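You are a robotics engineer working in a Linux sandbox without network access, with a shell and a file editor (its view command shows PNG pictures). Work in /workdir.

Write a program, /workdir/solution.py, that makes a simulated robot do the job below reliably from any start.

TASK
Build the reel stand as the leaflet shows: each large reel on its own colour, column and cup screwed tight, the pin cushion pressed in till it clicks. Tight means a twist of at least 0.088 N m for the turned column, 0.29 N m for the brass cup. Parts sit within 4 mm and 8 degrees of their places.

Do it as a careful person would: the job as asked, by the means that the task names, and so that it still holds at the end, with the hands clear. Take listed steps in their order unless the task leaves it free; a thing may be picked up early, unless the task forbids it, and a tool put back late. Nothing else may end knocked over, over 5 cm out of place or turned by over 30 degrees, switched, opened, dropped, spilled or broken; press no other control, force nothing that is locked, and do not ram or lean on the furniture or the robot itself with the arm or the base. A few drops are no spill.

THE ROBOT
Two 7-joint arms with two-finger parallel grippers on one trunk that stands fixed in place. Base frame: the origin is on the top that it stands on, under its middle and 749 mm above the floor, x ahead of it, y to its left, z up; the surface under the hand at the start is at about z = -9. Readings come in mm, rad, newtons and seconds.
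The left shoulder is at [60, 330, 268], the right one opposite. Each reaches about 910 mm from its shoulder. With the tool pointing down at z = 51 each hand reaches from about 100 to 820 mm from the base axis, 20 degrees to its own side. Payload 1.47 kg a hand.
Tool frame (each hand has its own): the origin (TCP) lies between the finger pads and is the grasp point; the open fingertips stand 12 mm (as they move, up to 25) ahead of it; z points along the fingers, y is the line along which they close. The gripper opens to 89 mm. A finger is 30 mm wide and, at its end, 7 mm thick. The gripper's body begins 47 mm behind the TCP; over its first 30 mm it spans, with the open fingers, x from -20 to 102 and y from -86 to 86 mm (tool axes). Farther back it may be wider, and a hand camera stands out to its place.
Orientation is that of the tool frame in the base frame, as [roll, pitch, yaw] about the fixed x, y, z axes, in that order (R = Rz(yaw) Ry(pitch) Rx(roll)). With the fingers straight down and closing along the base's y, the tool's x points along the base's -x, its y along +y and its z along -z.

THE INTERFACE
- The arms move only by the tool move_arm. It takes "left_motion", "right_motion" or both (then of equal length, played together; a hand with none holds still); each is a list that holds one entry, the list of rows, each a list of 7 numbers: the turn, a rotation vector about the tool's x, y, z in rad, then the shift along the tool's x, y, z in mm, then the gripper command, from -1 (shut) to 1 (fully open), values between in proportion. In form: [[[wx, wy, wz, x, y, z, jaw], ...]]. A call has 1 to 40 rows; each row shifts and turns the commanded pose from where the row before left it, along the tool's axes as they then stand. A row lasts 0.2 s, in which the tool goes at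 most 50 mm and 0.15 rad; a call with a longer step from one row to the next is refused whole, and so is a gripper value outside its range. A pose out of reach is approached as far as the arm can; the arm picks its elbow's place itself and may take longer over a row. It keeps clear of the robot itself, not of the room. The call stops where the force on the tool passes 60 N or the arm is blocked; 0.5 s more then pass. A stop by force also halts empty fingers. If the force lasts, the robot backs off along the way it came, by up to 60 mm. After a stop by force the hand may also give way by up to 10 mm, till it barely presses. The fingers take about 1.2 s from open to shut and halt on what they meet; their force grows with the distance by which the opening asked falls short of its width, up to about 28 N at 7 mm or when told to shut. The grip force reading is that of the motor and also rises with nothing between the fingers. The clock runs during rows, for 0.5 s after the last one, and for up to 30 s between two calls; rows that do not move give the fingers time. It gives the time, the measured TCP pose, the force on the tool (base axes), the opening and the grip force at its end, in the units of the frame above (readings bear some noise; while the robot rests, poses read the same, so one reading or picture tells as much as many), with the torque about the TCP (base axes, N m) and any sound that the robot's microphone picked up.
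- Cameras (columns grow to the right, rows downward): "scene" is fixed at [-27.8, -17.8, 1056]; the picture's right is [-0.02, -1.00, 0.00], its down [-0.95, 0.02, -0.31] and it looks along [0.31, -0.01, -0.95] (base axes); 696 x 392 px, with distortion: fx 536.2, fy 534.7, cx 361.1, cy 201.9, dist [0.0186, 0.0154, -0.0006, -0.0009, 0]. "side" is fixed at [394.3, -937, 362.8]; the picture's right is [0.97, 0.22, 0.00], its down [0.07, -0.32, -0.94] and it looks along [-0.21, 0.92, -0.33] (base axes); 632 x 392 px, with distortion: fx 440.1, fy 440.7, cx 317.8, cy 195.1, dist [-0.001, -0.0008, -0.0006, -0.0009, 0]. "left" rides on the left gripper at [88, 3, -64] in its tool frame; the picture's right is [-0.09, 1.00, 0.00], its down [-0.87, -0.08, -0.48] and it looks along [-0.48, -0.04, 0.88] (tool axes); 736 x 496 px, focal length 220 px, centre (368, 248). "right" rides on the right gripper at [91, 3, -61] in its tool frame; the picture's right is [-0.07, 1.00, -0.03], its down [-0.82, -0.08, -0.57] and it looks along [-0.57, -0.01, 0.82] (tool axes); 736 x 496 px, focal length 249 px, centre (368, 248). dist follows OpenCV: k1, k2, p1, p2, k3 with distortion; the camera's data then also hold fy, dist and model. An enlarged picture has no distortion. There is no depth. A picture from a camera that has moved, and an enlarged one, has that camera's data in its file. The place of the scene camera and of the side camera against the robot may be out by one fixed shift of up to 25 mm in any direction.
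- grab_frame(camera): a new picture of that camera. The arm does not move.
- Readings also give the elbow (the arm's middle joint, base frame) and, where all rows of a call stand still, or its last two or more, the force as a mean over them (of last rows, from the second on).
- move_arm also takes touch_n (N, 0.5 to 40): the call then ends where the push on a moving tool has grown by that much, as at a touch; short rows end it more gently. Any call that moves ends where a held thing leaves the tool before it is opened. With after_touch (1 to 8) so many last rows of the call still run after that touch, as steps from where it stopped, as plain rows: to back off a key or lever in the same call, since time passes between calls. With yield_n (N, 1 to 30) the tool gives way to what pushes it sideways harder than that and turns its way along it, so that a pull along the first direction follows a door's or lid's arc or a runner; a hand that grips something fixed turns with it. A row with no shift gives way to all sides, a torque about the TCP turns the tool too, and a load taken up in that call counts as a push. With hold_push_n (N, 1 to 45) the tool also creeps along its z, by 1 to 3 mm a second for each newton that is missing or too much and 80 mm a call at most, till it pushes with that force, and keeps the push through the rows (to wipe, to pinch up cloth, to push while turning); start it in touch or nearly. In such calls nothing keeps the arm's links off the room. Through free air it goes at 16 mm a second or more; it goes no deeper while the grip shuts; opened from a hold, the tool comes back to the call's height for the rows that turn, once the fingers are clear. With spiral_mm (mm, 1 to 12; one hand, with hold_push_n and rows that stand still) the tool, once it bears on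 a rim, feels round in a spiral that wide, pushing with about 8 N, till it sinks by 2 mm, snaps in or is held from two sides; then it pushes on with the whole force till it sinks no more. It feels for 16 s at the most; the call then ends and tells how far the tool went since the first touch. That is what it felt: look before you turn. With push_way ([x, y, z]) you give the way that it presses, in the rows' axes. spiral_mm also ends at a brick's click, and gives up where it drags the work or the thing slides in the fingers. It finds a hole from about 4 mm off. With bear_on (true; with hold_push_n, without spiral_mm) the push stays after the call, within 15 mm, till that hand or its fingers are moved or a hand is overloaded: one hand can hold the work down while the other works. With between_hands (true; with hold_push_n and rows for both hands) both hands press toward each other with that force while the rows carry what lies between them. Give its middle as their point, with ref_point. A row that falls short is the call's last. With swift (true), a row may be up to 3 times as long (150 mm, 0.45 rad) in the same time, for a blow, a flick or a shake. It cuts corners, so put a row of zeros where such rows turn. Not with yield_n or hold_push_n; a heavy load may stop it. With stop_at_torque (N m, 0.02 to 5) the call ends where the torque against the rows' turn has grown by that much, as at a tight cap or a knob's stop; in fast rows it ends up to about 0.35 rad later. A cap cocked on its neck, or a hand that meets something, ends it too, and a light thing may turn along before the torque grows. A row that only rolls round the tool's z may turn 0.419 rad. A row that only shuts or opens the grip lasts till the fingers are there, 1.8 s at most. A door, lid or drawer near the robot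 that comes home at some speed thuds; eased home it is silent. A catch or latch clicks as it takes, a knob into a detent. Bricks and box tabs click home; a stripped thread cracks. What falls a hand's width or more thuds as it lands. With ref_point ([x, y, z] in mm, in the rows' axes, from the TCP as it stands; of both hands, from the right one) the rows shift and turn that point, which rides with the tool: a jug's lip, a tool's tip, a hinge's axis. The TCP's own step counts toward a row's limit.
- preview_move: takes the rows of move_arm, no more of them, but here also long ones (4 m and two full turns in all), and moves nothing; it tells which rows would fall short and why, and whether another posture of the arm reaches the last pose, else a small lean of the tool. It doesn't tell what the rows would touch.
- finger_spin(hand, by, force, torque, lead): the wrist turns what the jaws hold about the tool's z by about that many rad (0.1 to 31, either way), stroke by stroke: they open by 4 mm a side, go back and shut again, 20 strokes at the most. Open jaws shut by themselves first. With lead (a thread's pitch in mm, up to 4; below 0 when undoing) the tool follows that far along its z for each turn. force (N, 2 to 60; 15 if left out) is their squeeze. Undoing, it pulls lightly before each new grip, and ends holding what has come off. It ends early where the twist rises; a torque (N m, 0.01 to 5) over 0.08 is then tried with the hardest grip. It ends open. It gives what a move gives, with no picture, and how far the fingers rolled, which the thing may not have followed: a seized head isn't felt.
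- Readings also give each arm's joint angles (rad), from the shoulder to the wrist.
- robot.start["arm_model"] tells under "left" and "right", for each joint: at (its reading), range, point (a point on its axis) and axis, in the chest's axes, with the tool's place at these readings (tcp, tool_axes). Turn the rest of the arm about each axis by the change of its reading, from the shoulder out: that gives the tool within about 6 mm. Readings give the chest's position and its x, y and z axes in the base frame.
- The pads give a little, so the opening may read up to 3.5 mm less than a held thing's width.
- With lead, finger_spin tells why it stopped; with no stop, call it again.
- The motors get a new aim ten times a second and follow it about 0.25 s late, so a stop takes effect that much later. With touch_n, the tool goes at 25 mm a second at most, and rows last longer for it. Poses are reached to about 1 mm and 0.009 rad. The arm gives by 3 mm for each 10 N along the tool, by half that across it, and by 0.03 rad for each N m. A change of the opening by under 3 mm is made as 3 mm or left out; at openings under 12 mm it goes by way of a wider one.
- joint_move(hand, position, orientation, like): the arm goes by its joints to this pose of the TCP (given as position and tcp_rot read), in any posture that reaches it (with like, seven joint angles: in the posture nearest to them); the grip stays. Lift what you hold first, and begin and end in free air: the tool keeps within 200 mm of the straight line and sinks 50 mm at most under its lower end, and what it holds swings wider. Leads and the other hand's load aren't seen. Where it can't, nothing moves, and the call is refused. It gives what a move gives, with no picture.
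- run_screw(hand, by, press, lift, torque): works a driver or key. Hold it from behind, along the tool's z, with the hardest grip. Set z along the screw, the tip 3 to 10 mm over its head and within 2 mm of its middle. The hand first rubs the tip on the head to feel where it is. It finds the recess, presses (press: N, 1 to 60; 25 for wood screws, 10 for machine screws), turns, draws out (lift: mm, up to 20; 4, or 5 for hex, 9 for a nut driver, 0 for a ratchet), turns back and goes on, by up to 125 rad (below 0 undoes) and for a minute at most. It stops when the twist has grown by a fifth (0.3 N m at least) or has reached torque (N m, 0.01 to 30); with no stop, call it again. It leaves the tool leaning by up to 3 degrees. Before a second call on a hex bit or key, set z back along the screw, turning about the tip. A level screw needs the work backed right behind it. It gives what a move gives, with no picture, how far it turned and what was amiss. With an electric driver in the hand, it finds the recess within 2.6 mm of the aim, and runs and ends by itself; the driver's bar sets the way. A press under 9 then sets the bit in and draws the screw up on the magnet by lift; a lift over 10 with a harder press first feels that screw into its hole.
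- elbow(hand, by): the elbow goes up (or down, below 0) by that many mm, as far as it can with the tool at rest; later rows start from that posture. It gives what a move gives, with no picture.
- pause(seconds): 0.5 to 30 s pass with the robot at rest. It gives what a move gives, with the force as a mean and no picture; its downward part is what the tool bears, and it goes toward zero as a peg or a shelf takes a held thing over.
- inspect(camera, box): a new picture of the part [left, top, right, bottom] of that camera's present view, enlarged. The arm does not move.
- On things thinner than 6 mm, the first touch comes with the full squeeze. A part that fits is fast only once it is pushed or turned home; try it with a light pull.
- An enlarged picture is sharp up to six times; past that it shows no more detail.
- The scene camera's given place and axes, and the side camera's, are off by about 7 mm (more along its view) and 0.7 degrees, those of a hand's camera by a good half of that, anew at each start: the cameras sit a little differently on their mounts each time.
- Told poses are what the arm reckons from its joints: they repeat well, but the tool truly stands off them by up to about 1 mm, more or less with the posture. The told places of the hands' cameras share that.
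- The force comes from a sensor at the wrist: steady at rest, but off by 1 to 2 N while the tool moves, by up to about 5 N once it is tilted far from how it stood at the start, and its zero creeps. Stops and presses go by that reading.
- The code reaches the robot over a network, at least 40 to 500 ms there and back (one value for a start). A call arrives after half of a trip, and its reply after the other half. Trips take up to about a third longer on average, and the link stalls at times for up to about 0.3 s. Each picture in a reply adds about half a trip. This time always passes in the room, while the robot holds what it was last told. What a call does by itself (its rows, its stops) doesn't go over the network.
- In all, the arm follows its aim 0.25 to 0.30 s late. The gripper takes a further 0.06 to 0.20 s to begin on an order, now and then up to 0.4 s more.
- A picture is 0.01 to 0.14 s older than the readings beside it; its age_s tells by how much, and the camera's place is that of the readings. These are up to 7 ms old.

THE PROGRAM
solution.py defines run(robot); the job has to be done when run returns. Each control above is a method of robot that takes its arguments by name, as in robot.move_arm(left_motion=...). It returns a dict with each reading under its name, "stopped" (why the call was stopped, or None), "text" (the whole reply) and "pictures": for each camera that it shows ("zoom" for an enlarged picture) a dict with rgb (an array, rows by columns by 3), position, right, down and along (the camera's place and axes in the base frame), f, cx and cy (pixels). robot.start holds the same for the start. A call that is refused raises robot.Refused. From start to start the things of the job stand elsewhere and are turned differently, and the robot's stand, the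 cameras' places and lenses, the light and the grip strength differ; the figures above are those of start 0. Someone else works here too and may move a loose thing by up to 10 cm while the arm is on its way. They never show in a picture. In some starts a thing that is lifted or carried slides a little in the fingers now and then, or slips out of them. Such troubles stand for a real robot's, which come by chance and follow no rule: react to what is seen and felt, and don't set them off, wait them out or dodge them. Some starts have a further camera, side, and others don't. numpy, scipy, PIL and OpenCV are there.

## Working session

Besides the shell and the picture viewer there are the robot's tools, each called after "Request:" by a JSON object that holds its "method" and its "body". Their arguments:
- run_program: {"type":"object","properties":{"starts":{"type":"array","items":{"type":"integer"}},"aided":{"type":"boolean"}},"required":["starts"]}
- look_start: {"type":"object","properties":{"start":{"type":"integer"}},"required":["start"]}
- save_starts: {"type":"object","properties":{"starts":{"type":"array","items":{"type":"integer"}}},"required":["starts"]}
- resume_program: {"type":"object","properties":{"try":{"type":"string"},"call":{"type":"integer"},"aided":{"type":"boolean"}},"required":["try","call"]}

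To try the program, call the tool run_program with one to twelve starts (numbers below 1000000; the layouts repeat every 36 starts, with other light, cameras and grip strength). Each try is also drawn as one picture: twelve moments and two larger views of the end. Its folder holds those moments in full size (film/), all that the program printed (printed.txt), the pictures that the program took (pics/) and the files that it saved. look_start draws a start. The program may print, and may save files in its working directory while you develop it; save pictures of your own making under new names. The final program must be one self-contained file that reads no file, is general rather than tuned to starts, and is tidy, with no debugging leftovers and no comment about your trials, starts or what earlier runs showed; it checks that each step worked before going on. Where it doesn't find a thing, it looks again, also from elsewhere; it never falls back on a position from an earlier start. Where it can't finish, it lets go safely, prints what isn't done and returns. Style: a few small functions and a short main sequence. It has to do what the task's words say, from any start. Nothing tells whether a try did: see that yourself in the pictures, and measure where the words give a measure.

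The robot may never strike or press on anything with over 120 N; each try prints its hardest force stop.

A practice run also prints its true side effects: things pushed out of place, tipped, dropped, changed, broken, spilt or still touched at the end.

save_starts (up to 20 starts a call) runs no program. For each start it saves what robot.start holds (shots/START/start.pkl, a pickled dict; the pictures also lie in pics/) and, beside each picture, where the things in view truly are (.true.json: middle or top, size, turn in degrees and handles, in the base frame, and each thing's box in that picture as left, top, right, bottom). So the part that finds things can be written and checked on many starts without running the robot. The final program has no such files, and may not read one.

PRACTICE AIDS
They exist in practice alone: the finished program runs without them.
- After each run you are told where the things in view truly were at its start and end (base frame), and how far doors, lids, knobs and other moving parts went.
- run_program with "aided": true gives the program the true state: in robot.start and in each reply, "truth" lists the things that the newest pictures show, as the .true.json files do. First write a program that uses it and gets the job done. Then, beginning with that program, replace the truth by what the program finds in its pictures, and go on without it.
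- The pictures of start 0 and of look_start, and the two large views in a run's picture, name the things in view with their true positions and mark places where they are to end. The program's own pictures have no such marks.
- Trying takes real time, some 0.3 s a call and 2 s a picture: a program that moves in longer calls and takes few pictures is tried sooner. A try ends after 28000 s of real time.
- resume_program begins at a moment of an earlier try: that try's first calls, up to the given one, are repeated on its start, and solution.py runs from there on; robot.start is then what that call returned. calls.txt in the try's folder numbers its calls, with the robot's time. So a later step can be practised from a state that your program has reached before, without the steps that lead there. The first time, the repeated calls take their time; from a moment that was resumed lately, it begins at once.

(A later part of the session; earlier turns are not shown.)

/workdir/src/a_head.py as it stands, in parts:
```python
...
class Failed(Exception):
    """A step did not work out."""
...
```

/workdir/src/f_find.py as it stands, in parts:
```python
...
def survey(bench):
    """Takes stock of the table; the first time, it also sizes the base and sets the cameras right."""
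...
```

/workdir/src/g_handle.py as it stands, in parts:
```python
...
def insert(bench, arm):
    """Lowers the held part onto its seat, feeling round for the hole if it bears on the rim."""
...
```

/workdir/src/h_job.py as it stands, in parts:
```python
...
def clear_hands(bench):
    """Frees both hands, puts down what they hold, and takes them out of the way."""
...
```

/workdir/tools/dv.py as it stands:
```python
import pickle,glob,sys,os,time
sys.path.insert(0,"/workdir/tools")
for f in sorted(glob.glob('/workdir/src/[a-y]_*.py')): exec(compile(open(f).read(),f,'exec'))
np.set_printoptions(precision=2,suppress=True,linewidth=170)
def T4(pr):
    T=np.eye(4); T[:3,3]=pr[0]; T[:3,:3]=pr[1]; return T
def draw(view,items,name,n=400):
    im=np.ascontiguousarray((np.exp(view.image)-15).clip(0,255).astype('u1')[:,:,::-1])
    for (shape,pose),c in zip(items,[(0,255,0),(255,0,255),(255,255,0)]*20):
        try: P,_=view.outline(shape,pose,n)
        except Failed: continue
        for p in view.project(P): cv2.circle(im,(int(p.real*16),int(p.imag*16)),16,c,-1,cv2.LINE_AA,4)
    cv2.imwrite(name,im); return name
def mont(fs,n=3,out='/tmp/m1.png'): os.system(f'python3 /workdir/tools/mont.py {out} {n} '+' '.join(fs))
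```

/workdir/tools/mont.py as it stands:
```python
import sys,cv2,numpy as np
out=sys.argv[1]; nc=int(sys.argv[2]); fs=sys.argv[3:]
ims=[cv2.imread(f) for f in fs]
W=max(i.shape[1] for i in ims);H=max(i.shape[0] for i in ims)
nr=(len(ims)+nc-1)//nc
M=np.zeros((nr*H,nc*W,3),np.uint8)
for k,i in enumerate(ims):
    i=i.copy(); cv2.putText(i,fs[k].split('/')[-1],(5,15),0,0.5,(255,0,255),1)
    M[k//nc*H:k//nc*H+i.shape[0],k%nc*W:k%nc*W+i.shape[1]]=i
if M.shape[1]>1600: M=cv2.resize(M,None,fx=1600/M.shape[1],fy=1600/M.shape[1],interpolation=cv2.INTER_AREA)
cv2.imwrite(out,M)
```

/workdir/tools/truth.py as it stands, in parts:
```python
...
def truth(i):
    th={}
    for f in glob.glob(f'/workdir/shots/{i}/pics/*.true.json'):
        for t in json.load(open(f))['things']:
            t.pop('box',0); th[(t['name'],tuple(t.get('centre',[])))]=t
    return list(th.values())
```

```bash
cd /workdir && cat src/g_handle.py src/h_job.py
```

```text
# ---------------------------------------------------------------- handling

LEANS = (0, -0.15, 0.15, -0.3, 0.3, -0.45, -0.6, 0.6)
FOOT_LEANS = (-pi / 2, pi / 2, pi)


def grasp(part, lean):
    """The tool's pose on a part, and the part's width there.

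    `lean` is the angle from straight above the upright part. From a right angle on, the fingers
    keep to the foot and leave the top to the other hand.
    """
    if abs(lean) < 1:
        tool = shift(z=part.waist) @ turn(y=pi + lean) @ shift(10 * np.clip(lean / 0.3, -1, 1), 0, -TIP)
        return tool, part.width(part.waist, part.height)
    edge = part.waist - 4
    width = part.width(edge - 30, edge)
    if lean == pi:
        return shift(z=edge - TIP), width
    return shift(z=edge - 15) @ turn(y=pi + lean) @ shift(z=min(9, width / 2 - 0.8) - TIP), width


def placings(bench, arm, part, hold, gap):
    """The ways to bring a held part to its seat, as (effort, arm, the tool's pose, its pose on the seat)."""
    tools = [turn(z=spin) @ inv(hold) for spin in around(4 if part.name == "tier" else 20)]
    return [(effort(bench, arm, bench.seat(part) @ tool, gap, part), arm, bench.seat(part) @ tool, tool)
            for tool in tools]


def onward_effort(bench, arm, part, lean):
    """What it takes to get a part from this grasp to its seat, if need be by setting it down between."""
    tool, width = grasp(part, lean)
    if lean in FOOT_LEANS:
        return 60 if lean == pi / 2 else 20
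    return 12 * abs(lean) + min(25, *(cost for cost, *_ in placings(bench, arm, part, inv(tool), width + 10)))


def side_grasps(bench, arm, part):
    """The ways to take a part by its sides, as (effort, arm, the tool's pose, width, lean)."""
    level = 0 if part.pose[2, 2] > 0.99 else bearing(part.pose[2])  # a spin with both fingers at one height
    for lean in LEANS + FOOT_LEANS:
        tool, width = grasp(part, lean)
        tools = [part.pose @ turn(z=level + spin) @ tool for spin in around(24)]
        costs = [effort(bench, arm, tool, width + 14, part) + 40 * abs(tool[2, 1]) for tool in tools]
        if min(costs) < np.inf:
            onward = onward_effort(bench, arm, part, lean)
            yield from ((cost + onward, arm, tool, width, lean) for cost, tool in zip(costs, tools))


def end_grasps(bench, arm, part):
    """The ways to take a lying part by its ends, which serve to get it away from what it has rolled against."""
    if abs(part.pose[2, 2]) < 0.2 and part.height < 70:
        for spin, tilt, aside in product((-pi / 2, pi / 2), (0, -0.3, 0.3, -0.6, 0.6), (0, -8, 8, -15, 15)):
            tool = pointing(part.middle, bearing(part.pose[:, 2]) + spin, tilt) @ shift(aside, 0, 2.3 - TIP)
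            yield 70 + abs(aside) / 2 + effort(bench, arm, tool, part.height + 14, part), arm, tool, part.height, None


def take(arm, goal, width):
    """Feels its way to a pose with open fingers, and shuts them on something of this width."""
    arm.grip(width + 14)
    for step in (5, 2):
        arm.move(goal, step, touch_n=5)
        if norm(place(goal) - place(arm.pose)) > 3:
            raise Failed("the fingers were held up on their way")
    arm.grip(0)
    if abs(arm.read("opening") - width) > 2 + 0.08 * width:
        arm.grip(width + 14)
        raise Failed("the fingers did not get hold")


def release(arm):
    if arm.load:
        arm.load.pose = arm.pose @ arm.hold
    arm.load = None
    arm.grip(arm.read("opening") + 10)


def pick_up(bench, part):
    """Lifts a part. Gives the arm that has it and the lean of its grasp."""
    options = [option for arm in bench.arms for kind in (side_grasps, end_grasps) for option in kind(bench, arm, part)]
    arm, tool, width, lean = hover(bench, options, f"the {part.name}")
    tool = inv(part.pose) @ tool
    bench.misses.append(part.middle)
    part.pose = locate(bench, arm, part)
    take(arm, part.pose @ tool, width)
    bench.misses.pop()
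    hold = inv(arm.pose) @ part.pose
    arm.load, arm.hold, part.pose = part, shift(y=-part.middle_at(hold)[1]) @ hold, None
    arm.move(HOVER @ arm.pose, 12)
    return arm, lean


def hand_over(bench, giver, lean):
    """Passes a part that is held by its foot to the other hand, which takes it by the top."""
    part, taker, tilt = giver.load, bench.other(giver), abs(lean) / 2
    travel(bench, giver, pointing((320, 0, 170 + 80 * tilt), giver.side * pi / 2, tilt) @ turn(z=pi))
    tool, width = grasp(part, 0)
    goal = min((giver.pose @ giver.hold @ turn(z=spin) @ tool for spin in around(360)), key=lambda goal: goal[2, 0])
    glide(bench, taker, shift(y=taker.side * 80) @ goal @ shift(z=-70))
    taker.move(goal @ shift(z=-70))
    take(taker, goal, width)
    release(giver)
    taker.load, taker.hold, part.pose = part, inv(tool), None
    giver.move(giver.pose @ shift(z=-50))
    giver.move(shift(y=giver.side * 100) @ giver.pose)
    return taker


def set_down(bench, arm):
    """Puts the held part on a free spot, upright if it is held by the top."""
    part, gap = arm.load, arm.read("opening") + 10
    tool = inv(arm.hold) if arm.hold[2, 2] < -0.5 else pointing((0, 0, 0), 0)
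    points = apply(tool @ arm.hold, part.shape.rims())
    tool = shift(*-points.mean(0)[:2], -points[:, 2].min()) @ tool
    spots = box((180, 440), (-330, 330), (bench.table, bench.table), 12)[::2]
    room = np.minimum(bench.clearance(spots) - np.ptp(points, axis=0)[:2].max() / 2, 45)
    handy = np.min([norm(spots[:, :2] - each.model["point"][0, :2], axis=1) for each in bench.arms], 0)
    tools = [shift(*spot) @ turn(z=spin) @ tool
             for spot in spots[np.argsort(-room - 0.2 * handy.clip(0, 300))[:30:5]] for spin in around(8)]
    _, goal = hover(bench, [(effort(bench, arm, tool, gap), arm, tool) for tool in tools], "a free spot")
    arm.move(shift(z=-8) @ goal, 2, touch_n=3)
    release(arm)
    arm.move(HOVER @ arm.pose, 12)


def fetch(bench, part):
    """Gets a part into a hand that can bring it to its seat."""
    for _ in range(3):
        arm, lean = pick_up(bench, part)
        if lean in (-pi / 2, pi):
            arm = hand_over(bench, arm, lean)
        if min(cost for cost, *_ in placings(bench, arm, part, arm.hold, arm.read("opening") + 10)) < 25:
            return arm
        set_down(bench, arm)
    raise Failed(f"no hand can bring the {part.name} to its place")


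def look_at_stand(bench, arm, part):
    host = bench.host(part)
    bench.set_stand(host, locate(bench, arm, host))


def insert(bench, arm):
    """Lowers the held part onto its seat, feeling round for the hole if it bears on the rim."""
    def short():
        return arm.pose[2, 3] - goal[2, 3] > part.proud + 3

    part = arm.load
    *_, tool = hover(bench, placings(bench, arm, part, arm.hold, arm.read("opening") + 10), f"the {part.name}'s place")
    look_at_stand(bench, arm, part)
    goal = bench.seat(part) @ tool
    for above in (12, 5):
        if arm.move(shift(z=part.depth + above) @ goal, 4, touch_n=5):
            break
    else:
        arm.move(shift(z=-4) @ goal, 1.5, touch_n=5)
    if short():
        arm.press(8, 12)
    if short():
        arm.press(8, 3, spiral_mm=4)
    if short():
        raise Failed(f"the {part.name} does not go home")
    release(arm)
    arm.move(HOVER @ arm.pose, 12)


def check_seated(bench, arm, part):
    look_at_stand(bench, arm, part)
    seat = bench.seat(part)
    view = arm.look(part.shape, seat, 18)
    view.screens = bench.screens(place(seat), part)
    pose = sweep(view, part.shape, seat, seat, (1, 1, 8, 0, 0, 0))
    pose, quality = fit(view, part.shape, pose, seat, (0.3, 0.3, 2, 0, 0, 0.05))
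    if quality < 0.5 or norm(place(pose) - place(seat)) > 3.5:
        raise Failed(f"the {part.name} is not seen in its place")


# ---------------------------------------------------------------- fastening

TWISTS = {"column": (0.088, 0.2), "cup": (0.29, 0.44)}  # N m: what counts as tight, and what is aimed at


def reach_over(bench, part, tool, gap):
    """Brings the handier arm straight over a part on the stand. Gives it and its pose down on the part."""
    options = [(arm, pointing(place(bench.seat(part) @ tool), arm.outward(place(bench.base.pose)) + pi))
               for arm in bench.arms]
    arm, goal = hover(bench, [(effort(bench, arm, goal, gap, part) + norm(place(arm.pose - goal)) / 100, arm, goal)
                              for arm, goal in options], f"the {part.name}")
    look_at_stand(bench, arm, part)
    return arm, shift(*place(bench.seat(part) @ tool) - place(goal)) @ goal


def stroke(arm, zero, aim):
    """Turns the gripped part on till the wrist or the thread is at its end. Gives the most twist that it bore.

    The push keeps the base from turning along.
    """
    twists = [0]
    while arm.roll_left() > 0.2 and max(twists) < aim and not max(twists[-6:]) < max(twists) > aim / 2:
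        force, spin = (8, 0.02) if twists[-1] > 0.04 else (4, 0.15)
        arm.press(force, 2, spin)
        twists.append(arm.read("ft_torque")[2] - zero)
    return max(twists)


def screw(bench, part, tight, aim):
    tool, width = grasp(part, 0)
    arm, goal = reach_over(bench, part, shift(z=part.proud) @ tool, width + 14)
    arm.grip(width + 14)
    for _ in range(8):
        back = arm.roll_left() - 5.5
        arm.play([[0, 0, back / 16, 0, 0, 0]] * 16 + [[0] * 6] * 5)
        zero = arm.read("ft_torque")[2]
        take(arm, pointing(place(goal), bearing(-arm.pose[:, 0])), width)
        twist = stroke(arm, zero, aim)
        goal = arm.pose
        arm.grip(width + 14)
        if twist > tight + 0.04:
            arm.move(HOVER @ arm.pose, 12)
            return arm
    raise Failed(f"the {part.name} does not get tight")


def nip_up(bench):
    """Work on the tier can ease the column's thread; a twist on the cup's rim draws it tight again."""
    cup = next(thing for thing in bench.built if thing.name == "cup")
    screw(bench, replace(cup, waist=0.7 * cup.height, proud=0), *TWISTS["column"])


def press_home(bench, part, told):
    """Presses on the part with shut fingers, harder each time, till it has clicked."""
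    def clicked():
        return any("snap" in text or "click" in text for text in bench.link.told[told:])

    arm, goal = reach_over(bench, part, shift(z=part.height + TIP), 0)
    arm.grip(0)
    for force in (25, 45, 45):
        arm.move(shift(z=-4) @ goal, 3, touch_n=4)
        arm.press(force, 12)
        arm.move(HOVER @ goal, 12)
        if clicked():
            return arm
    raise Failed(f"the {part.name} does not click")


# ---------------------------------------------------------------- the job

def clear_hands(bench):
    """Frees both hands, puts down what they hold, and takes them out of the way."""
    for arm in bench.arms:
        if arm.load is None or arm.read("opening") < 2:
            arm.load = None
            release(arm)
    for arm in sorted(bench.arms, key=lambda arm: (bool(arm.load), -abs(arm.pose[1, 3]))):
        if arm.pose[2, 3] < 400:
            arm.move(HOVER @ arm.pose if arm.pose[2, 2] < -0.8 else arm.pose @ shift(z=-70), 12)
        if arm.load:
            set_down(bench, arm)
        park(bench, arm)


def add_part(bench, part):
    """Puts the next part on the stand; after a mishap it takes stock and tries again."""
    told, bench.misses, bench.tried = len(bench.link.told), [], []
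    for attempt in range(7):
        try:
            if attempt or part.pose is None:
                clear_hands(bench)
                survey(bench)
            if part.pose is None:
                raise Failed(f"the {part.name} is not to be seen")
            if norm(place(part.pose) - place(bench.seat(part))) > 8:
                if part.host == "cup":
                    nip_up(bench)
                arm = fetch(bench, part)
                insert(bench, arm)
            else:
                arm, _ = reach_over(bench, part, shift(z=130), 0)
            if part.name in TWISTS:
                arm = screw(bench, part, *TWISTS[part.name])
            elif part.proud:
                arm = press_home(bench, part, told)
            return check_seated(bench, arm, part)
        except Failed as mishap:
            print(f"{part.name}: {mishap}")
    raise Failed(f"the {part.name} could not be fitted")


def run(robot):
    bench = Bench(robot)
    try:
        for arm in bench.arms:
            arm.move(shift(min(0, 420 - arm.pose[0, 3]), 0, max(0, 410 - arm.pose[2, 3])) @ arm.pose)
        while bench.loose:
            add_part(bench, bench.loose[0])
            bench.tick_off()
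        print("The reel stand is built.")
    except Failed as reason:
        print(f"Stopped, as {reason}. Not done: {', '.join(part.name for part in bench.loose)}.")
    try:
        clear_hands(bench)
    except Failed as reason:
        print(f"The hands could not be cleared: {reason}.")
```

```bash
cd /workdir && cat tools/off.py dev/hooks.py dev/drops.py tools/mk tools/truth.py; cat tools/tf; ls tools dev; ls runs | tail -40; nproc; free -g
```

```text
# offline bench from saved survey data
exec(open('/workdir/tools/dv.py').read())
from truth import truth
KEY={'tier':'tier','block':'block','cup':'cup','large reel':'large','small reel':'small','cushion':'cushion','column':'column','pin':'brass pin'}
def mkview(d):
    v=View.__new__(View); v.__dict__.update(d); v.image=np.float32(v.image); v.screens=[]; v.fields={}; v.hand=[(Shape(*s),p) for s,p in d.get('hand',[])]; return v
def mkbench(D):
    b=Bench.__new__(Bench); b.base,b.block=Thing('base',BASE,pose=D['base']),Thing('block',BLOCK); b.leaflet=Thing('leaflet',LEAFLET,pose=D.get('leaflet')); b.feet=Thing('robot',ROBOT_FEET,pose=np.eye(4))
    b.scale=D['scale']; b.built=[b.base]; b.misses=[]; b.surveys=int(os.environ.get("SV",2)); b.loose=parts_list(); b.resize(); return b
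class Fake:
    Refused=KeyError
    def __init__(s,n): s.start=pickle.load(open(f'/workdir/shots/{n%36}/start.pkl','rb'))
    def grab_frame(s,camera): return s.start
def fullbench(D,n,key='found'):
    b=Bench(Fake(n)); b.base.pose=D['base']; b.leaflet.pose=D['leaflet']; b.scale=D['scale']; b.resize(); b.surveys=2
    for _ in range(D['built']-1): b.tick_off()
    for t,p in zip([b.block]+b.loose,D[key]): t.pose=p
    return b


# ---- development hooks
import pickle, time, traceback, os
np.set_printoptions(precision=1, suppress=True, linewidth=200)
cv2.setNumThreads(1)
_log = open('log.txt', 'w', buffering=1); _S = dict(n=0, v=0, q=0, bench=None, view=None)
def LOG(*a): print(_S['n'], *a, file=_log)
def six(T): return np.r_[place(T), np.degrees(rotvec(T))]
def plain(items): return [((s.bodies, s.edges, s.discs), p) for s, p in items]
def vd(v): return dict(v.__dict__, image=np.float16(v.image), hand=plain(v.hand), screens=plain(v.screens), mount=v.mount.copy(), fields={})
_call = Link.__call__
def call(self, control, **k):
    _S['n'] += 1
    r = _call(self, control, **k)
    if 'heard' in r['text']: LOG('   ', [l for l in r['text'].split('\n') if 'heard' in l])
    if 'short' in r['text']: LOG('   ', [l[:150] for l in r['text'].split('\n') if 'short' in l or 'reach' in l])
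    if r['stopped'] or 'hold_push_n' in k:
        h = k.get('hand') or ('left' if 'left_motion' in k else 'right')
        LOG('     ', h[0], 'p', r[h + '_position'], 'j7', r[h + '_joint angles'][6], 'F', r[h + '_force'], 'Tz', r[h + '_ft_torque'][2], 'o', r[h + '_opening'], 'g', r[h + '_finger_force'],
            ('SPIRAL ' + ' '.join(l.split(':')[-1] for l in r['text'].split('\n') if 'since the first' in l)) if 'spiral_mm' in k else '', (r['stopped'] or '').replace('the force on the tool changed by as much as was asked', 'touch').split('):')[-1].split(';')[0][:40])
    return r
Link.__call__ = call
def TRUE(point, cam='scene'):
    b = _S['bench']
    if 'truth' not in b.link.robot.start: return ''
    _S['n'] += 1
    T = b.link.robot.grab_frame(camera=cam)['truth']
    t = min(T, key=lambda t: norm(t['centre'] - point))
    return f"TRUE {t['name'][:12]} d {t['centre'] - point} tilt {t['tilt']}"
def wrapf(name, after=None, before=None):
    f = globals()[name]
    def g(*a, **k):
        pre = before(*a) if before else None
        try: r = f(*a, **k)
        except Failed as e:
            LOG('FAILED in', name, e, 'q %.2f' % _S['q'])
            if name in ('locate', 'check_hold', 'check_seated'): keep(name + '_bad')
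            raise
        if after: after(r, pre, *a)
        return r
    globals()[name] = g
def keep(tag):
    v, shape, guess, pose = _S['view']
    pickle.dump(dict(view=vd(v), shape=plain([(shape, 0)])[0][0], guess=_S.get('guess'), pose=pose, q=_S['q']), open(f"v{_S['n']:04d}_{tag}.pkl", 'wb'))
def a_fit(r, pre, view, shape, guess, *a): _S['q'] = r[1]; _S['view'] = view, shape, guess, r[0]
wrapf('fit', a_fit)
wrapf('sweep', lambda r, pre, v, s, g, *a: _S.update(guess=g))
def a_over(r, pre, b): _S['views'] = r; _S['bench'] = b
wrapf('overlook', a_over)
wrapf('calibrate', lambda r, pre, b: LOG('calibrated', 's %.1f' % (180 * b.scale), six(b.base.pose), 'mount', *[six(arm.mount) for arm in b.arms], 'res %.2f' % abs(_S['ls'].fun[:-12]).max(), 'views', (len(_S['ls'].fun) - 12) / 15))
def a_survey(r, pre, b):
    LOG('survey base', six(b.base.pose)[[0, 1, 5]], '; '.join(f'{t.name[:5]} ' + ('None' if t.pose is None else str(t.middle.round().astype(int)) + ('' if t.pose[2, 2] > .99 else 'T%d' % np.degrees(np.arccos(t.pose[2, 2].clip(-1, 1))))) for t in [b.block] + b.loose), 'cpu %.0f' % time.process_time())
    pickle.dump(dict(views=[vd(v) for v in _S['views']], base=b.base.pose, scale=b.scale, leaflet=b.leaflet.pose, built=len(b.built), before=pre, misses=b.misses, found=[t.pose for t in [b.block] + b.loose]), open(f'sv{b.surveys}.pkl', 'wb'))
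wrapf('survey', a_survey, lambda b: [t.pose for t in [b.block] + b.loose])
def a_locate(r, pre, b, arm, t):
    LOG('   locate', t.name, arm.name[0], 'q %.2f' % _S['q'], 'at', place(r), 'moved', apply(r, [0, 0, t.height / 2])[:2] - t.middle[:2], '%.1f' % six(r @ inv(t.pose))[5]); keep('locate')
wrapf('locate', a_locate)
def check_hold(arm):
    """Looks how the part sits between the fingers, and allows for it if it has slid."""
    part, expected = arm.load, arm.pose @ arm.hold
    view, pivot = arm.look(part.shape, expected, 12, False), arm.pose @ shift(z=12)
    tight = fit(view, part.shape, expected, pivot, (0.5, 0.3, 0.5, 0, 0.01, 0)); _S['tight'] = (round(float(tight[1]), 2), place(inv(arm.pose) @ tight[0]) - place(arm.hold))
    pose = sweep(view, part.shape, expected, pivot, (4, 0, 8, 0, 0.25, 0))
    pose, quality = fit(view, part.shape, pose, pivot, (1, 0.3, 1, 0, 0.03, 0))
def a_hold(r, pre, arm, *a):
    seen = inv(arm.pose) @ _S['view'][3]
    LOG('   hold', arm.load.name, 'q %.2f' % _S['q'], 'foot', place(seen) - place(pre), 'tilt', six(seen @ inv(pre))[3:], 'tight', *_S['tight'], 'o', arm.read('opening'), TRUE(apply(arm.pose @ pre, [0, 0, arm.load.height / 2]), arm.name), 'x', arm.pose[:3, 0]); keep('hold')
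wrapf('check_hold', a_hold, lambda arm, *a: arm.hold.copy())
def a_hover(r, pre, b, options, what):
    o = sorted(options, key=lambda o: o[0]); k = [x[2] is r[1] for x in o].index(True)
    LOG('  hover', what, r[0].name, place(r[1]), 'tilt %.2f' % np.arccos(-r[1][2, 2].clip(-1, 1)), 'rank', k, 'cost %.1f' % o[k][0], 'of', sum(x[0] < np.inf for x in o), r[3:])
wrapf('hover', a_hover)
wrapf('take', lambda r, pre, arm, goal, w: LOG('   took', arm.read('opening'), 'of %.1f' % w, 'off', place(inv(goal) @ arm.pose)))
wrapf('insert', lambda r, pre, b, arm: LOG('   inserted', place(pre.pose) - place(b.seat(pre))), lambda b, arm: arm.load)
def a_seated(r, pre, b, arm, p):
    LOG('   seated', p.name, 'q %.2f' % _S['q'], six(inv(b.seat(p)) @ _S['view'][3])[[0, 1, 2, 5]], TRUE(apply(b.seat(p), [0, 0, p.height / 2]), arm.name)); keep('seated')
wrapf('check_seated', a_seated)
wrapf('stroke', lambda r, pre, *a: LOG('   stroke twist', r))
wrapf('add_part', None, lambda b, p: LOG('PART', p.name, 't', b.link.readings['time'], 'cpu %.0f' % time.process_time()))
for _n in ('set_down', 'hand_over', 'clear_hands', 'press_home', 'screw'): wrapf(_n, lambda r, pre, *a, n=_n: LOG('  done', n))
wrapf('look_at_stand', None, lambda b, arm, p: arm.load and check_hold(arm))
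wrapf('linear_sum_assignment', lambda r, pre, c: LOG('   hues', (10 * c[r] ** .5), 'next', 10 * np.sort(c, 1)[:, 1:2].ravel() ** .5))
wrapf('glide'); wrapf('least_squares', lambda r, *a: _S.update(ls=r))

import fcntl
_fp = find_parts
def find_parts(*a):
    try: f = open('/tmp/lock%d' % (os.getpid() % 2), 'a'); fcntl.flock(f, fcntl.LOCK_EX)
    except OSError: f = None
    return _fp(*a)
def a_yaws(r, pre, b, p):
    if 'truth' in b.link.robot.start and p.name in ('column', 'tier', 'cup', 'cushion'):
        _S['n'] += 1
        LOG('   YAWS', [(t['name'][:5], t['centre'], t['yaw']) for t in b.link.robot.grab_frame(camera=min(b.arms, key=lambda a: a.pose[2, 3]).name)['truth'] if 'tier' in t['name'] or 'base' in t['name'] or 'column' in t['name']])
wrapf('add_part', a_yaws)

# ---- practice only: let go of some parts on the way, to exercise the recovery
_swing = Arm.swing; _dropped = set()
def swing(self, joints):
    b = _S['bench']
    if self.load and self.load.name not in _dropped:
        rng = _S.setdefault('rng', np.random.default_rng(int(abs(b.base.pose[0, 3]) * 1000)))
        if rng.random() < {'column': .12, 'tier': .2, 'cup': .35, 'cushion': .35}.get(self.load.name, .2):
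            _dropped.add(self.load.name); now = self.read('joint angles')
            _swing(self, now + rng.uniform(.1, .9) * (joints - now)); LOG('DROP', self.load.name, place(self.pose))
            self.grip(self.read('opening') + 12); self.grip(0); raise Failed('dropped for practice')
    _swing(self, joints)
Arm.swing = swing
#!/bin/bash
cd /workdir; cat src/[a-y]_*.py "$@" > solution.py; cd /tmp && python3 -c "import sys; sys.path.insert(0,'/workdir'); import solution" ; wc -l /workdir/solution.py
import json,glob
def truth(i):
    th={}
    for f in glob.glob(f'/workdir/shots/{i}/pics/*.true.json'):
        for t in json.load(open(f))['things']:
            t.pop('box',0); th[(t['name'],tuple(t.get('centre',[])))]=t
    return list(th.values())
export OMP_NUM_THREADS=1 OPENBLAS_NUM_THREADS=1; cd /workdir; printf '%s\n' "$@" | xargs -P2 -n1 python3 tools/tfind.py | sort
dev:
drops.py
e1.py
e10.py
e11.py
e12.py
e13.py
e2.py
e3.py
e4.py
e5.py
e6.py
e7.py
e8.py
e9.py
hooks.py
lib0.py

tools:
dv.py
ed.py
holds.py
mk
mont.py
mosaic.py
off.py
pr
sv.py
svv.py
tf
tfind.py
truth.py
013_start113
013_start114
013_start115
013_start116
013_start117
013_start118
013_start119
014_start111
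015_start120
016_start0
017_start0
018_start0
019_start0
019_start3
020_start144
020_start145
020_start146
020_start148
020_start149
020_start150
020_start151
020_start152
020_start153
020_start154
020_start156
020_start157
021_start152
021_start157
022_start149
023_start149
024_start148
024_start158
024_start159
024_start160
024_start161
024_start162
024_start163
024_start164
024_start165
024_start166
2
               total        used        free      shared  buff/cache   available
Mem:               3           0           3           0           0           3
Swap:              0           0           0
```

```bash
cd /workdir && cat tools/dv.py tools/tfind.py; ls shots | tr '\n' ' '; python3 - <<'E'
import sys; sys.path.insert(0,'tools')
from truth import truth
for t in truth(18): print(t)
E
```

```text
import pickle,glob,sys,os,time
sys.path.insert(0,"/workdir/tools")
for f in sorted(glob.glob('/workdir/src/[a-y]_*.py')): exec(compile(open(f).read(),f,'exec'))
np.set_printoptions(precision=2,suppress=True,linewidth=170)
def T4(pr):
    T=np.eye(4); T[:3,3]=pr[0]; T[:3,:3]=pr[1]; return T
def draw(view,items,name,n=400):
    im=np.ascontiguousarray((np.exp(view.image)-15).clip(0,255).astype('u1')[:,:,::-1])
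    for (shape,pose),c in zip(items,[(0,255,0),(255,0,255),(255,255,0)]*20):
        try: P,_=view.outline(shape,pose,n)
        except Failed: continue
        for p in view.project(P): cv2.circle(im,(int(p.real*16),int(p.imag*16)),16,c,-1,cv2.LINE_AA,4)
    cv2.imwrite(name,im); return name
def mont(fs,n=3,out='/tmp/m1.png'): os.system(f'python3 /workdir/tools/mont.py {out} {n} '+' '.join(fs))
exec(open('/workdir/tools/off.py').read())
_fk,_rate=find_kind,rate
def rate(b,V,t,g): r=_rate(b,V,t,g); R.append(r); return r
def find_kind(b,V,ch,group,likely,th):
    R.clear(); _fk(b,V,ch,group,likely,th); name=group[0].name
    o=[];seen=[]
    for q,p in sorted(R,key=lambda r:-r[0]):
        m=apply(p,[0,0,group[0].height/2])
        if any(norm(m-x)<15 for x in seen): continue
        seen.append(m)
        if T:
            nt=min(T,key=lambda t:norm(m[:2]-t['centre'][:2])); d=norm(m[:2]-nt['centre'][:2])
            ok=KEY[name] in nt['name'] and d<4 or name in('cup','cushion') and d>25 and q>.75 or name=='block' and 'pin' in nt['name'] and d<22 or len(o)==len(group)
        else: ok=not th
        o.append('%.0f'%(100*q)+('' if ok else '(%d,%d,%d)'%tuple(m))+('L' if p[2,2]<.9 else ''))
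        if len(o)>len(group): break
    out.append(name[:5]+' '+' '.join(o[:-1])+' > '+o[-1])
for f in sys.argv[1:]:
    D=pickle.load(open(f,'rb')); T=D.get('truth'); V=[mkview(d) for d in D['views']]; b=mkbench(D); out=[]; R=[]; t0=time.time()
    for _ in range(D.get('built',1)-1): b.built.append(b.loose.pop(0))
    b.set_stand(b.base,b.base.pose); b.misses=D.get('misses',[])
    for t,p in zip([b.block]+b.loose,D.get('before',[])): t.pose=p
    if b.leaflet.pose is None: find_leaflet(b,V)
    find_parts(b,V); print(f[-13:-4],'%.0fs'%(time.time()-t0),' | '.join(out),flush=True)
if os.environ.get('RSS'):
    import resource; print('rss',resource.getrusage(resource.RUSAGE_SELF).ru_maxrss//1024)
0 1 10 11 12 13 14 15 16 17 18 19 2 20 21 22 23 24 25 26 27 28 29 3 30 31 32 33 34 35 36 39 4 5 6 7 75 8 9 {'name': 'reel stand base', 'centre': [246.0, 176.0, 24.0], 'size': [182.0, 182.0, 54.0], 'yaw': -88.0, 'tilt': 0, 'foot_top_z': [-3.0, 51.0]}
{'name': 'large red reel', 'centre': [384.0, 418.0, 19.0], 'size': [34.0, 33.0, 44.0], 'yaw': -30.0, 'tilt': 0, 'foot_top_z': [-3.0, 41.0]}
{'name': 'large yellow reel', 'centre': [417.0, 306.0, 19.0], 'size': [34.0, 33.0, 44.0], 'yaw': -87.0, 'tilt': 0, 'foot_top_z': [-3.0, 41.0]}
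{'name': 'large green reel', 'centre': [175.0, 313.0, 19.0], 'size': [34.0, 33.0, 44.0], 'yaw': -89.0, 'tilt': 0, 'foot_top_z': [-3.0, 41.0]}
{'name': 'large blue reel', 'centre': [73.0, 208.0, 19.0], 'size': [34.0, 33.0, 44.0], 'yaw': -7.0, 'tilt': 0, 'foot_top_z': [-3.0, 41.0]}
{'name': 'large pink reel', 'centre': [192.0, 434.0, 19.0], 'size': [34.0, 33.0, 44.0], 'yaw': 128.0, 'tilt': 0, 'foot_top_z': [-3.0, 41.0]}
{'name': 'upper tier', 'centre': [268.0, -5.0, 11.0], 'size': [123.0, 123.0, 28.0], 'yaw': -66.0, 'tilt': 0, 'foot_top_z': [-3.0, 25.0]}
{'name': 'brass pin', 'centre': [404.0, 50.0, 24.0], 'size': [7.0, 7.0, 44.0], 'yaw': 70.0, 'tilt': 0, 'foot_top_z': [2.0, 46.0]}
{'name': 'small white reel', 'centre': [556.0, -163.0, 12.0], 'size': [25.0, 24.0, 30.0], 'yaw': -154.0, 'tilt': 0, 'foot_top_z': [-3.0, 27.0]}
{'name': 'brass pin', 'centre': [411.0, 15.0, 24.0], 'size': [7.0, 7.0, 44.0], 'yaw': 26.0, 'tilt': 0, 'foot_top_z': [2.0, 46.0]}
{'name': 'small white reel', 'centre': [271.0, -192.0, 12.0], 'size': [25.0, 24.0, 30.0], 'yaw': 129.0, 'tilt': 0, 'foot_top_z': [-3.0, 27.0]}
{'name': 'brass pin', 'centre': [418.0, -21.0, 24.0], 'size': [7.0, 7.0, 44.0], 'yaw': -105.0, 'tilt': 0, 'foot_top_z': [2.0, 46.0]}
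{'name': 'small white reel', 'centre': [361.0, 133.0, 12.0], 'size': [25.0, 24.0, 30.0], 'yaw': -166.0, 'tilt': 0, 'foot_top_z': [-3.0, 27.0]}
{'name': 'brass pin', 'centre': [424.0, -57.0, 24.0], 'size': [7.0, 7.0, 44.0], 'yaw': -63.0, 'tilt': 0, 'foot_top_z': [2.0, 46.0]}
{'name': 'small white reel', 'centre': [411.0, -275.0, 12.0], 'size': [25.0, 24.0, 30.0], 'yaw': 68.0, 'tilt': 0, 'foot_top_z': [-3.0, 27.0]}
{'name': 'turned column', 'centre': [271.0, 380.0, 12.0], 'size': [30.0, 30.0, 111.0], 'yaw': 48.0, 'tilt': 90, 'foot_top_z': [-3.0, 27.0]}
```

```bash
cd /workdir && for s in 161 166; do echo == $s; grep -E "PART|FAILED|DROP|stroke twist|YAWS|heard" runs/024_start$s/log.txt | cut -c1-230; done
```

```text
== 161
4 PART column t 3.6 cpu 0
159    stroke twist 0.009999999999999998
183    stroke twist 0.01
207    stroke twist 0.02
219    stroke twist 0.21
225    YAWS [('reel ', [328.0, 17.0, 20.0], -96.0), ('upper', [257.0, -217.0, 7.0], -103.0), ('turne', [328.0, 17.0, 67.0], -157.0)]
225 PART large reel t 345.1 cpu 47
227 FAILED in glide joint_move was refused: it found no way there; nothing moved q 0.92
238 DROP large reel [268.1  22.9 126.6]
240 FAILED in glide dropped for practice q 0.95
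240 FAILED in hover dropped for practice q 0.95
240 FAILED in insert dropped for practice q 0.95
281 PART large reel t 447.5 cpu 86
309 PART large reel t 493.6 cpu 90
337 PART large reel t 537.4 cpu 94
361 PART large reel t 577.1 cpu 99
386 PART tier t 616.5 cpu 104
398 DROP tier [ 297.  -138.5  182.6]
399     ['heard: thud']
400 FAILED in glide dropped for practice q 0.93
400 FAILED in hover dropped for practice q 0.93
400 FAILED in insert dropped for practice q 0.93
462    YAWS [('reel ', [328.0, 17.0, 20.0], -96.0), ('upper', [328.0, 17.0, 98.0], -96.0), ('turne', [328.0, 17.0, 67.0], -157.0)]
462 PART cup t 754.7 cpu 139
517    stroke twist 0.04
546    stroke twist 0.06
573    stroke twist 0.05
594    stroke twist 0.6
600    YAWS [('reel ', [328.0, 17.0, 20.0], -96.0), ('upper', [329.0, 17.0, 98.0], -96.0), ('turne', [328.0, 17.0, 67.0], -157.0)]
600 PART pin t 950.6 cpu 144
627 PART pin t 993.6 cpu 149
655 PART pin t 1036.0 cpu 153
680 PART pin t 1072.4 cpu 157
706 PART small reel t 1113.4 cpu 161
732 PART small reel t 1153.2 cpu 164
759 PART small reel t 1197.2 cpu 168
785 PART small reel t 1237.0 cpu 172
800 DROP small reel [ 420.1 -214.3  191. ]
801     ['heard: thud']
802 FAILED in glide dropped for practice q 0.82
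802 FAILED in hover dropped for practice q 0.82
802 FAILED in insert dropped for practice q 0.82
888 PART cushion t 1424.3 cpu 209
900    stroke twist 0.41
933     ['heard: snap']
938    YAWS [('reel ', [328.0, 17.0, 20.0], -96.0), ('upper', [329.0, 17.0, 98.0], -96.0), ('turne', [328.0, 17.0, 67.0], -157.0)]
== 166
4 PART column t 2.9 cpu 1
163    stroke twist 0.03
187    stroke twist 0.019999999999999997
211    stroke twist 0.02
235    stroke twist 0.04
246    stroke twist 0.55
252    YAWS [('reel ', [272.0, -41.0, 20.0], -73.0), ('upper', [228.0, -234.0, 6.0], -163.0), ('turne', [272.0, -41.0, 68.0], 54.0)]
252 PART large reel t 336.6 cpu 47
268 DROP large reel [ 302.3 -312.4  163.2]
269     ['heard: thud']
270 FAILED in glide dropped for practice q 0.86
270 FAILED in hover dropped for practice q 0.86
270 FAILED in insert dropped for practice q 0.86
344 PART large reel t 484.5 cpu 90
372 PART large reel t 522.7 cpu 93
399 PART large reel t 561.8 cpu 98
409 FAILED in take the fingers did not get hold q 0.96
469 PART large reel t 673.2 cpu 149
496 PART tier t 712.1 cpu 153
527    YAWS [('reel ', [272.0, -41.0, 20.0], -73.0), ('upper', [272.0, -41.0, 100.0], -163.0), ('turne', [272.0, -41.0, 68.0], 54.0)]
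527 PART cup t 759.2 cpu 156
540 DROP cup [340.8 -23.2 185. ]
542 FAILED in glide dropped for practice q 0.95
542 FAILED in hover dropped for practice q 0.95
542 FAILED in insert dropped for practice q 0.95
625    stroke twist 0.05
651    stroke twist 0.05
719    stroke twist 0.060000000000000005
743    stroke twist 0.04
758    stroke twist 0.47000000000000003
764    YAWS [('reel ', [272.0, -40.0, 20.0], -73.0), ('upper', [271.0, -41.0, 100.0], -163.0), ('turne', [272.0, -40.0, 68.0], 54.0)]
764 PART pin t 1070.6 cpu 217
791 PART pin t 1109.2 cpu 221
802 DROP pin [ 362.7 -151.3  248.9]
803     ['heard: thud']
804 FAILED in glide dropped for practice q 0.95
804 FAILED in hover dropped for practice q 0.95
804 FAILED in insert dropped for practice q 0.95
877 PART pin t 1241.7 cpu 252
903 PART pin t 1275.2 cpu 256
927 PART small reel t 1306.2 cpu 260
954 PART small reel t 1346.4 cpu 264
978 PART small reel t 1380.2 cpu 268
988 DROP small reel [355.5 263.  131.5]
989     ['heard: thud']
990 FAILED in glide dropped for practice q 0.95
990 FAILED in hover dropped for practice q 0.95
990 FAILED in insert dropped for practice q 0.95
1060 PART small reel t 1512.6 cpu 304
1089 PART cushion t 1552.5 cpu 307
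1100    stroke twist 0.61
1136     ['heard: snap']
1141    YAWS [('reel ', [272.0, -40.0, 20.0], -73.0), ('upper', [271.0, -40.0, 100.0], -163.0), ('turne', [272.0, -40.0, 68.0], 54.0)]
```

```bash
cd /workdir && cat > dev/svonly.py <<'E'

def add_part(bench, part):
    clear_hands(bench); survey(bench); raise Failed('survey only')
E
tools/mk dev/hooks.py dev/svonly.py; grep -h "survey base" runs/013_start112/log.txt runs/020_start148/log.txt runs/024_start148/log.txt | cut -c1-420 | head -5; ls runs/*/sv1.pkl; df -h . | tail -1
```

```text
1359 /workdir/solution.py
87 survey base [182.5 133.4  64. ] block [231 397   5]; colum [417 -95  10]T89; large [ 72 -70  18]; large [152 519  18]; large [ 386 -205   18]; large [ 121 -123   18]; large [446 377  18]; tier [ 308 -117    9]; cup [241 283  10]; pin [221 343  23]; pin [228 379  23]; pin [234 416  23]; pin [241 452  23]; small [ 93 252  10]; small [346 190  10]; small [361  61  10]; small [ 258 -210   10]; cushi [359 318  10] cpu 
121 survey base [182.4 133.4  63.9] block [232 397   5]; colum [417 -95  10]T89; large [ 72 -70  18]; large [152 519  18]; large [ 386 -205   18]; large [ 120 -123   18]; large [446 377  18]; tier [ 308 -117    9]; cup [242 283  10]; pin [222 343  23]; pin [228 379  23]; pin [235 415  23]; pin [241 452  23]; small [ 92 252  10]; small [346 190  10]; small [360  61  10]; small [ 258 -210   10]; cushi [358 319  10] cpu
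154 survey base [182.5 133.4  63.9] block [232 397   5]; colum [417 -95  10]T89; large [ 72 -71  18]; large [152 518  18]; large [ 386 -205   18]; large [ 121 -124   18]; large [446 377  18]; tier [ 308 -118    9]; cup [242 282  10]; pin [221 343  23]; pin [229 379  23]; pin [235 415  23]; pin [241 451  23]; small [ 92 251  10]; small [346 190  10]; small [361  60  10]; small [ 258 -211   10]; cushi [359 318  10] cpu
187 survey base [182.2 133.5  63.9] block [232 397   5]; colum [417 -96  10]T89; large [ 72 -70  18]; large [152 518  18]; large [ 386 -205   18]; large [ 120 -123   18]; large [446 376  18]; tier [ 308 -117    9]; cup [242 283  10]; pin [222 343  23]; pin [229 379  23]; pin [235 415  23]; pin [241 452  23]; small [ 92 251  10]; small [346 190  10]; small [361  61  10]; small [ 258 -210   10]; cushi [359 318  10] cpu
220 survey base [182.1 133.5  63.9] block [232 397   5]; colum [416 -95  10]T89; large [ 72 -70  18]; large [152 519  18]; large [ 386 -205   18]; large [ 121 -123   18]; large [446 377  18]; tier [ 308 -117    9]; cup [242 283  10]; pin [222 343  23]; pin [228 379  23]; pin [235 416  23]; pin [241 452  23]; small [ 92 252  10]; small [346 190  10]; small [361  61  10]; small [ 258 -210   10]; cushi [359 319  10] cpu
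runs/017_start0/sv1.pkl
runs/018_start0/sv1.pkl
runs/019_start0/sv1.pkl
runs/019_start3/sv1.pkl
runs/020_start144/sv1.pkl
runs/020_start145/sv1.pkl
runs/020_start146/sv1.pkl
runs/020_start149/sv1.pkl
runs/020_start150/sv1.pkl
runs/020_start151/sv1.pkl
runs/020_start152/sv1.pkl
runs/020_start153/sv1.pkl
runs/020_start154/sv1.pkl
runs/020_start156/sv1.pkl
runs/020_start157/sv1.pkl
runs/024_start148/sv1.pkl
runs/024_start158/sv1.pkl
runs/024_start159/sv1.pkl
runs/024_start160/sv1.pkl
runs/024_start161/sv1.pkl
runs/024_start162/sv1.pkl
runs/024_start164/sv1.pkl
runs/024_start165/sv1.pkl
runs/024_start166/sv1.pkl
/dev/vda        252G   12G   71G  14% /grep: runs/013_start112/log.txt: No such file or directory
```

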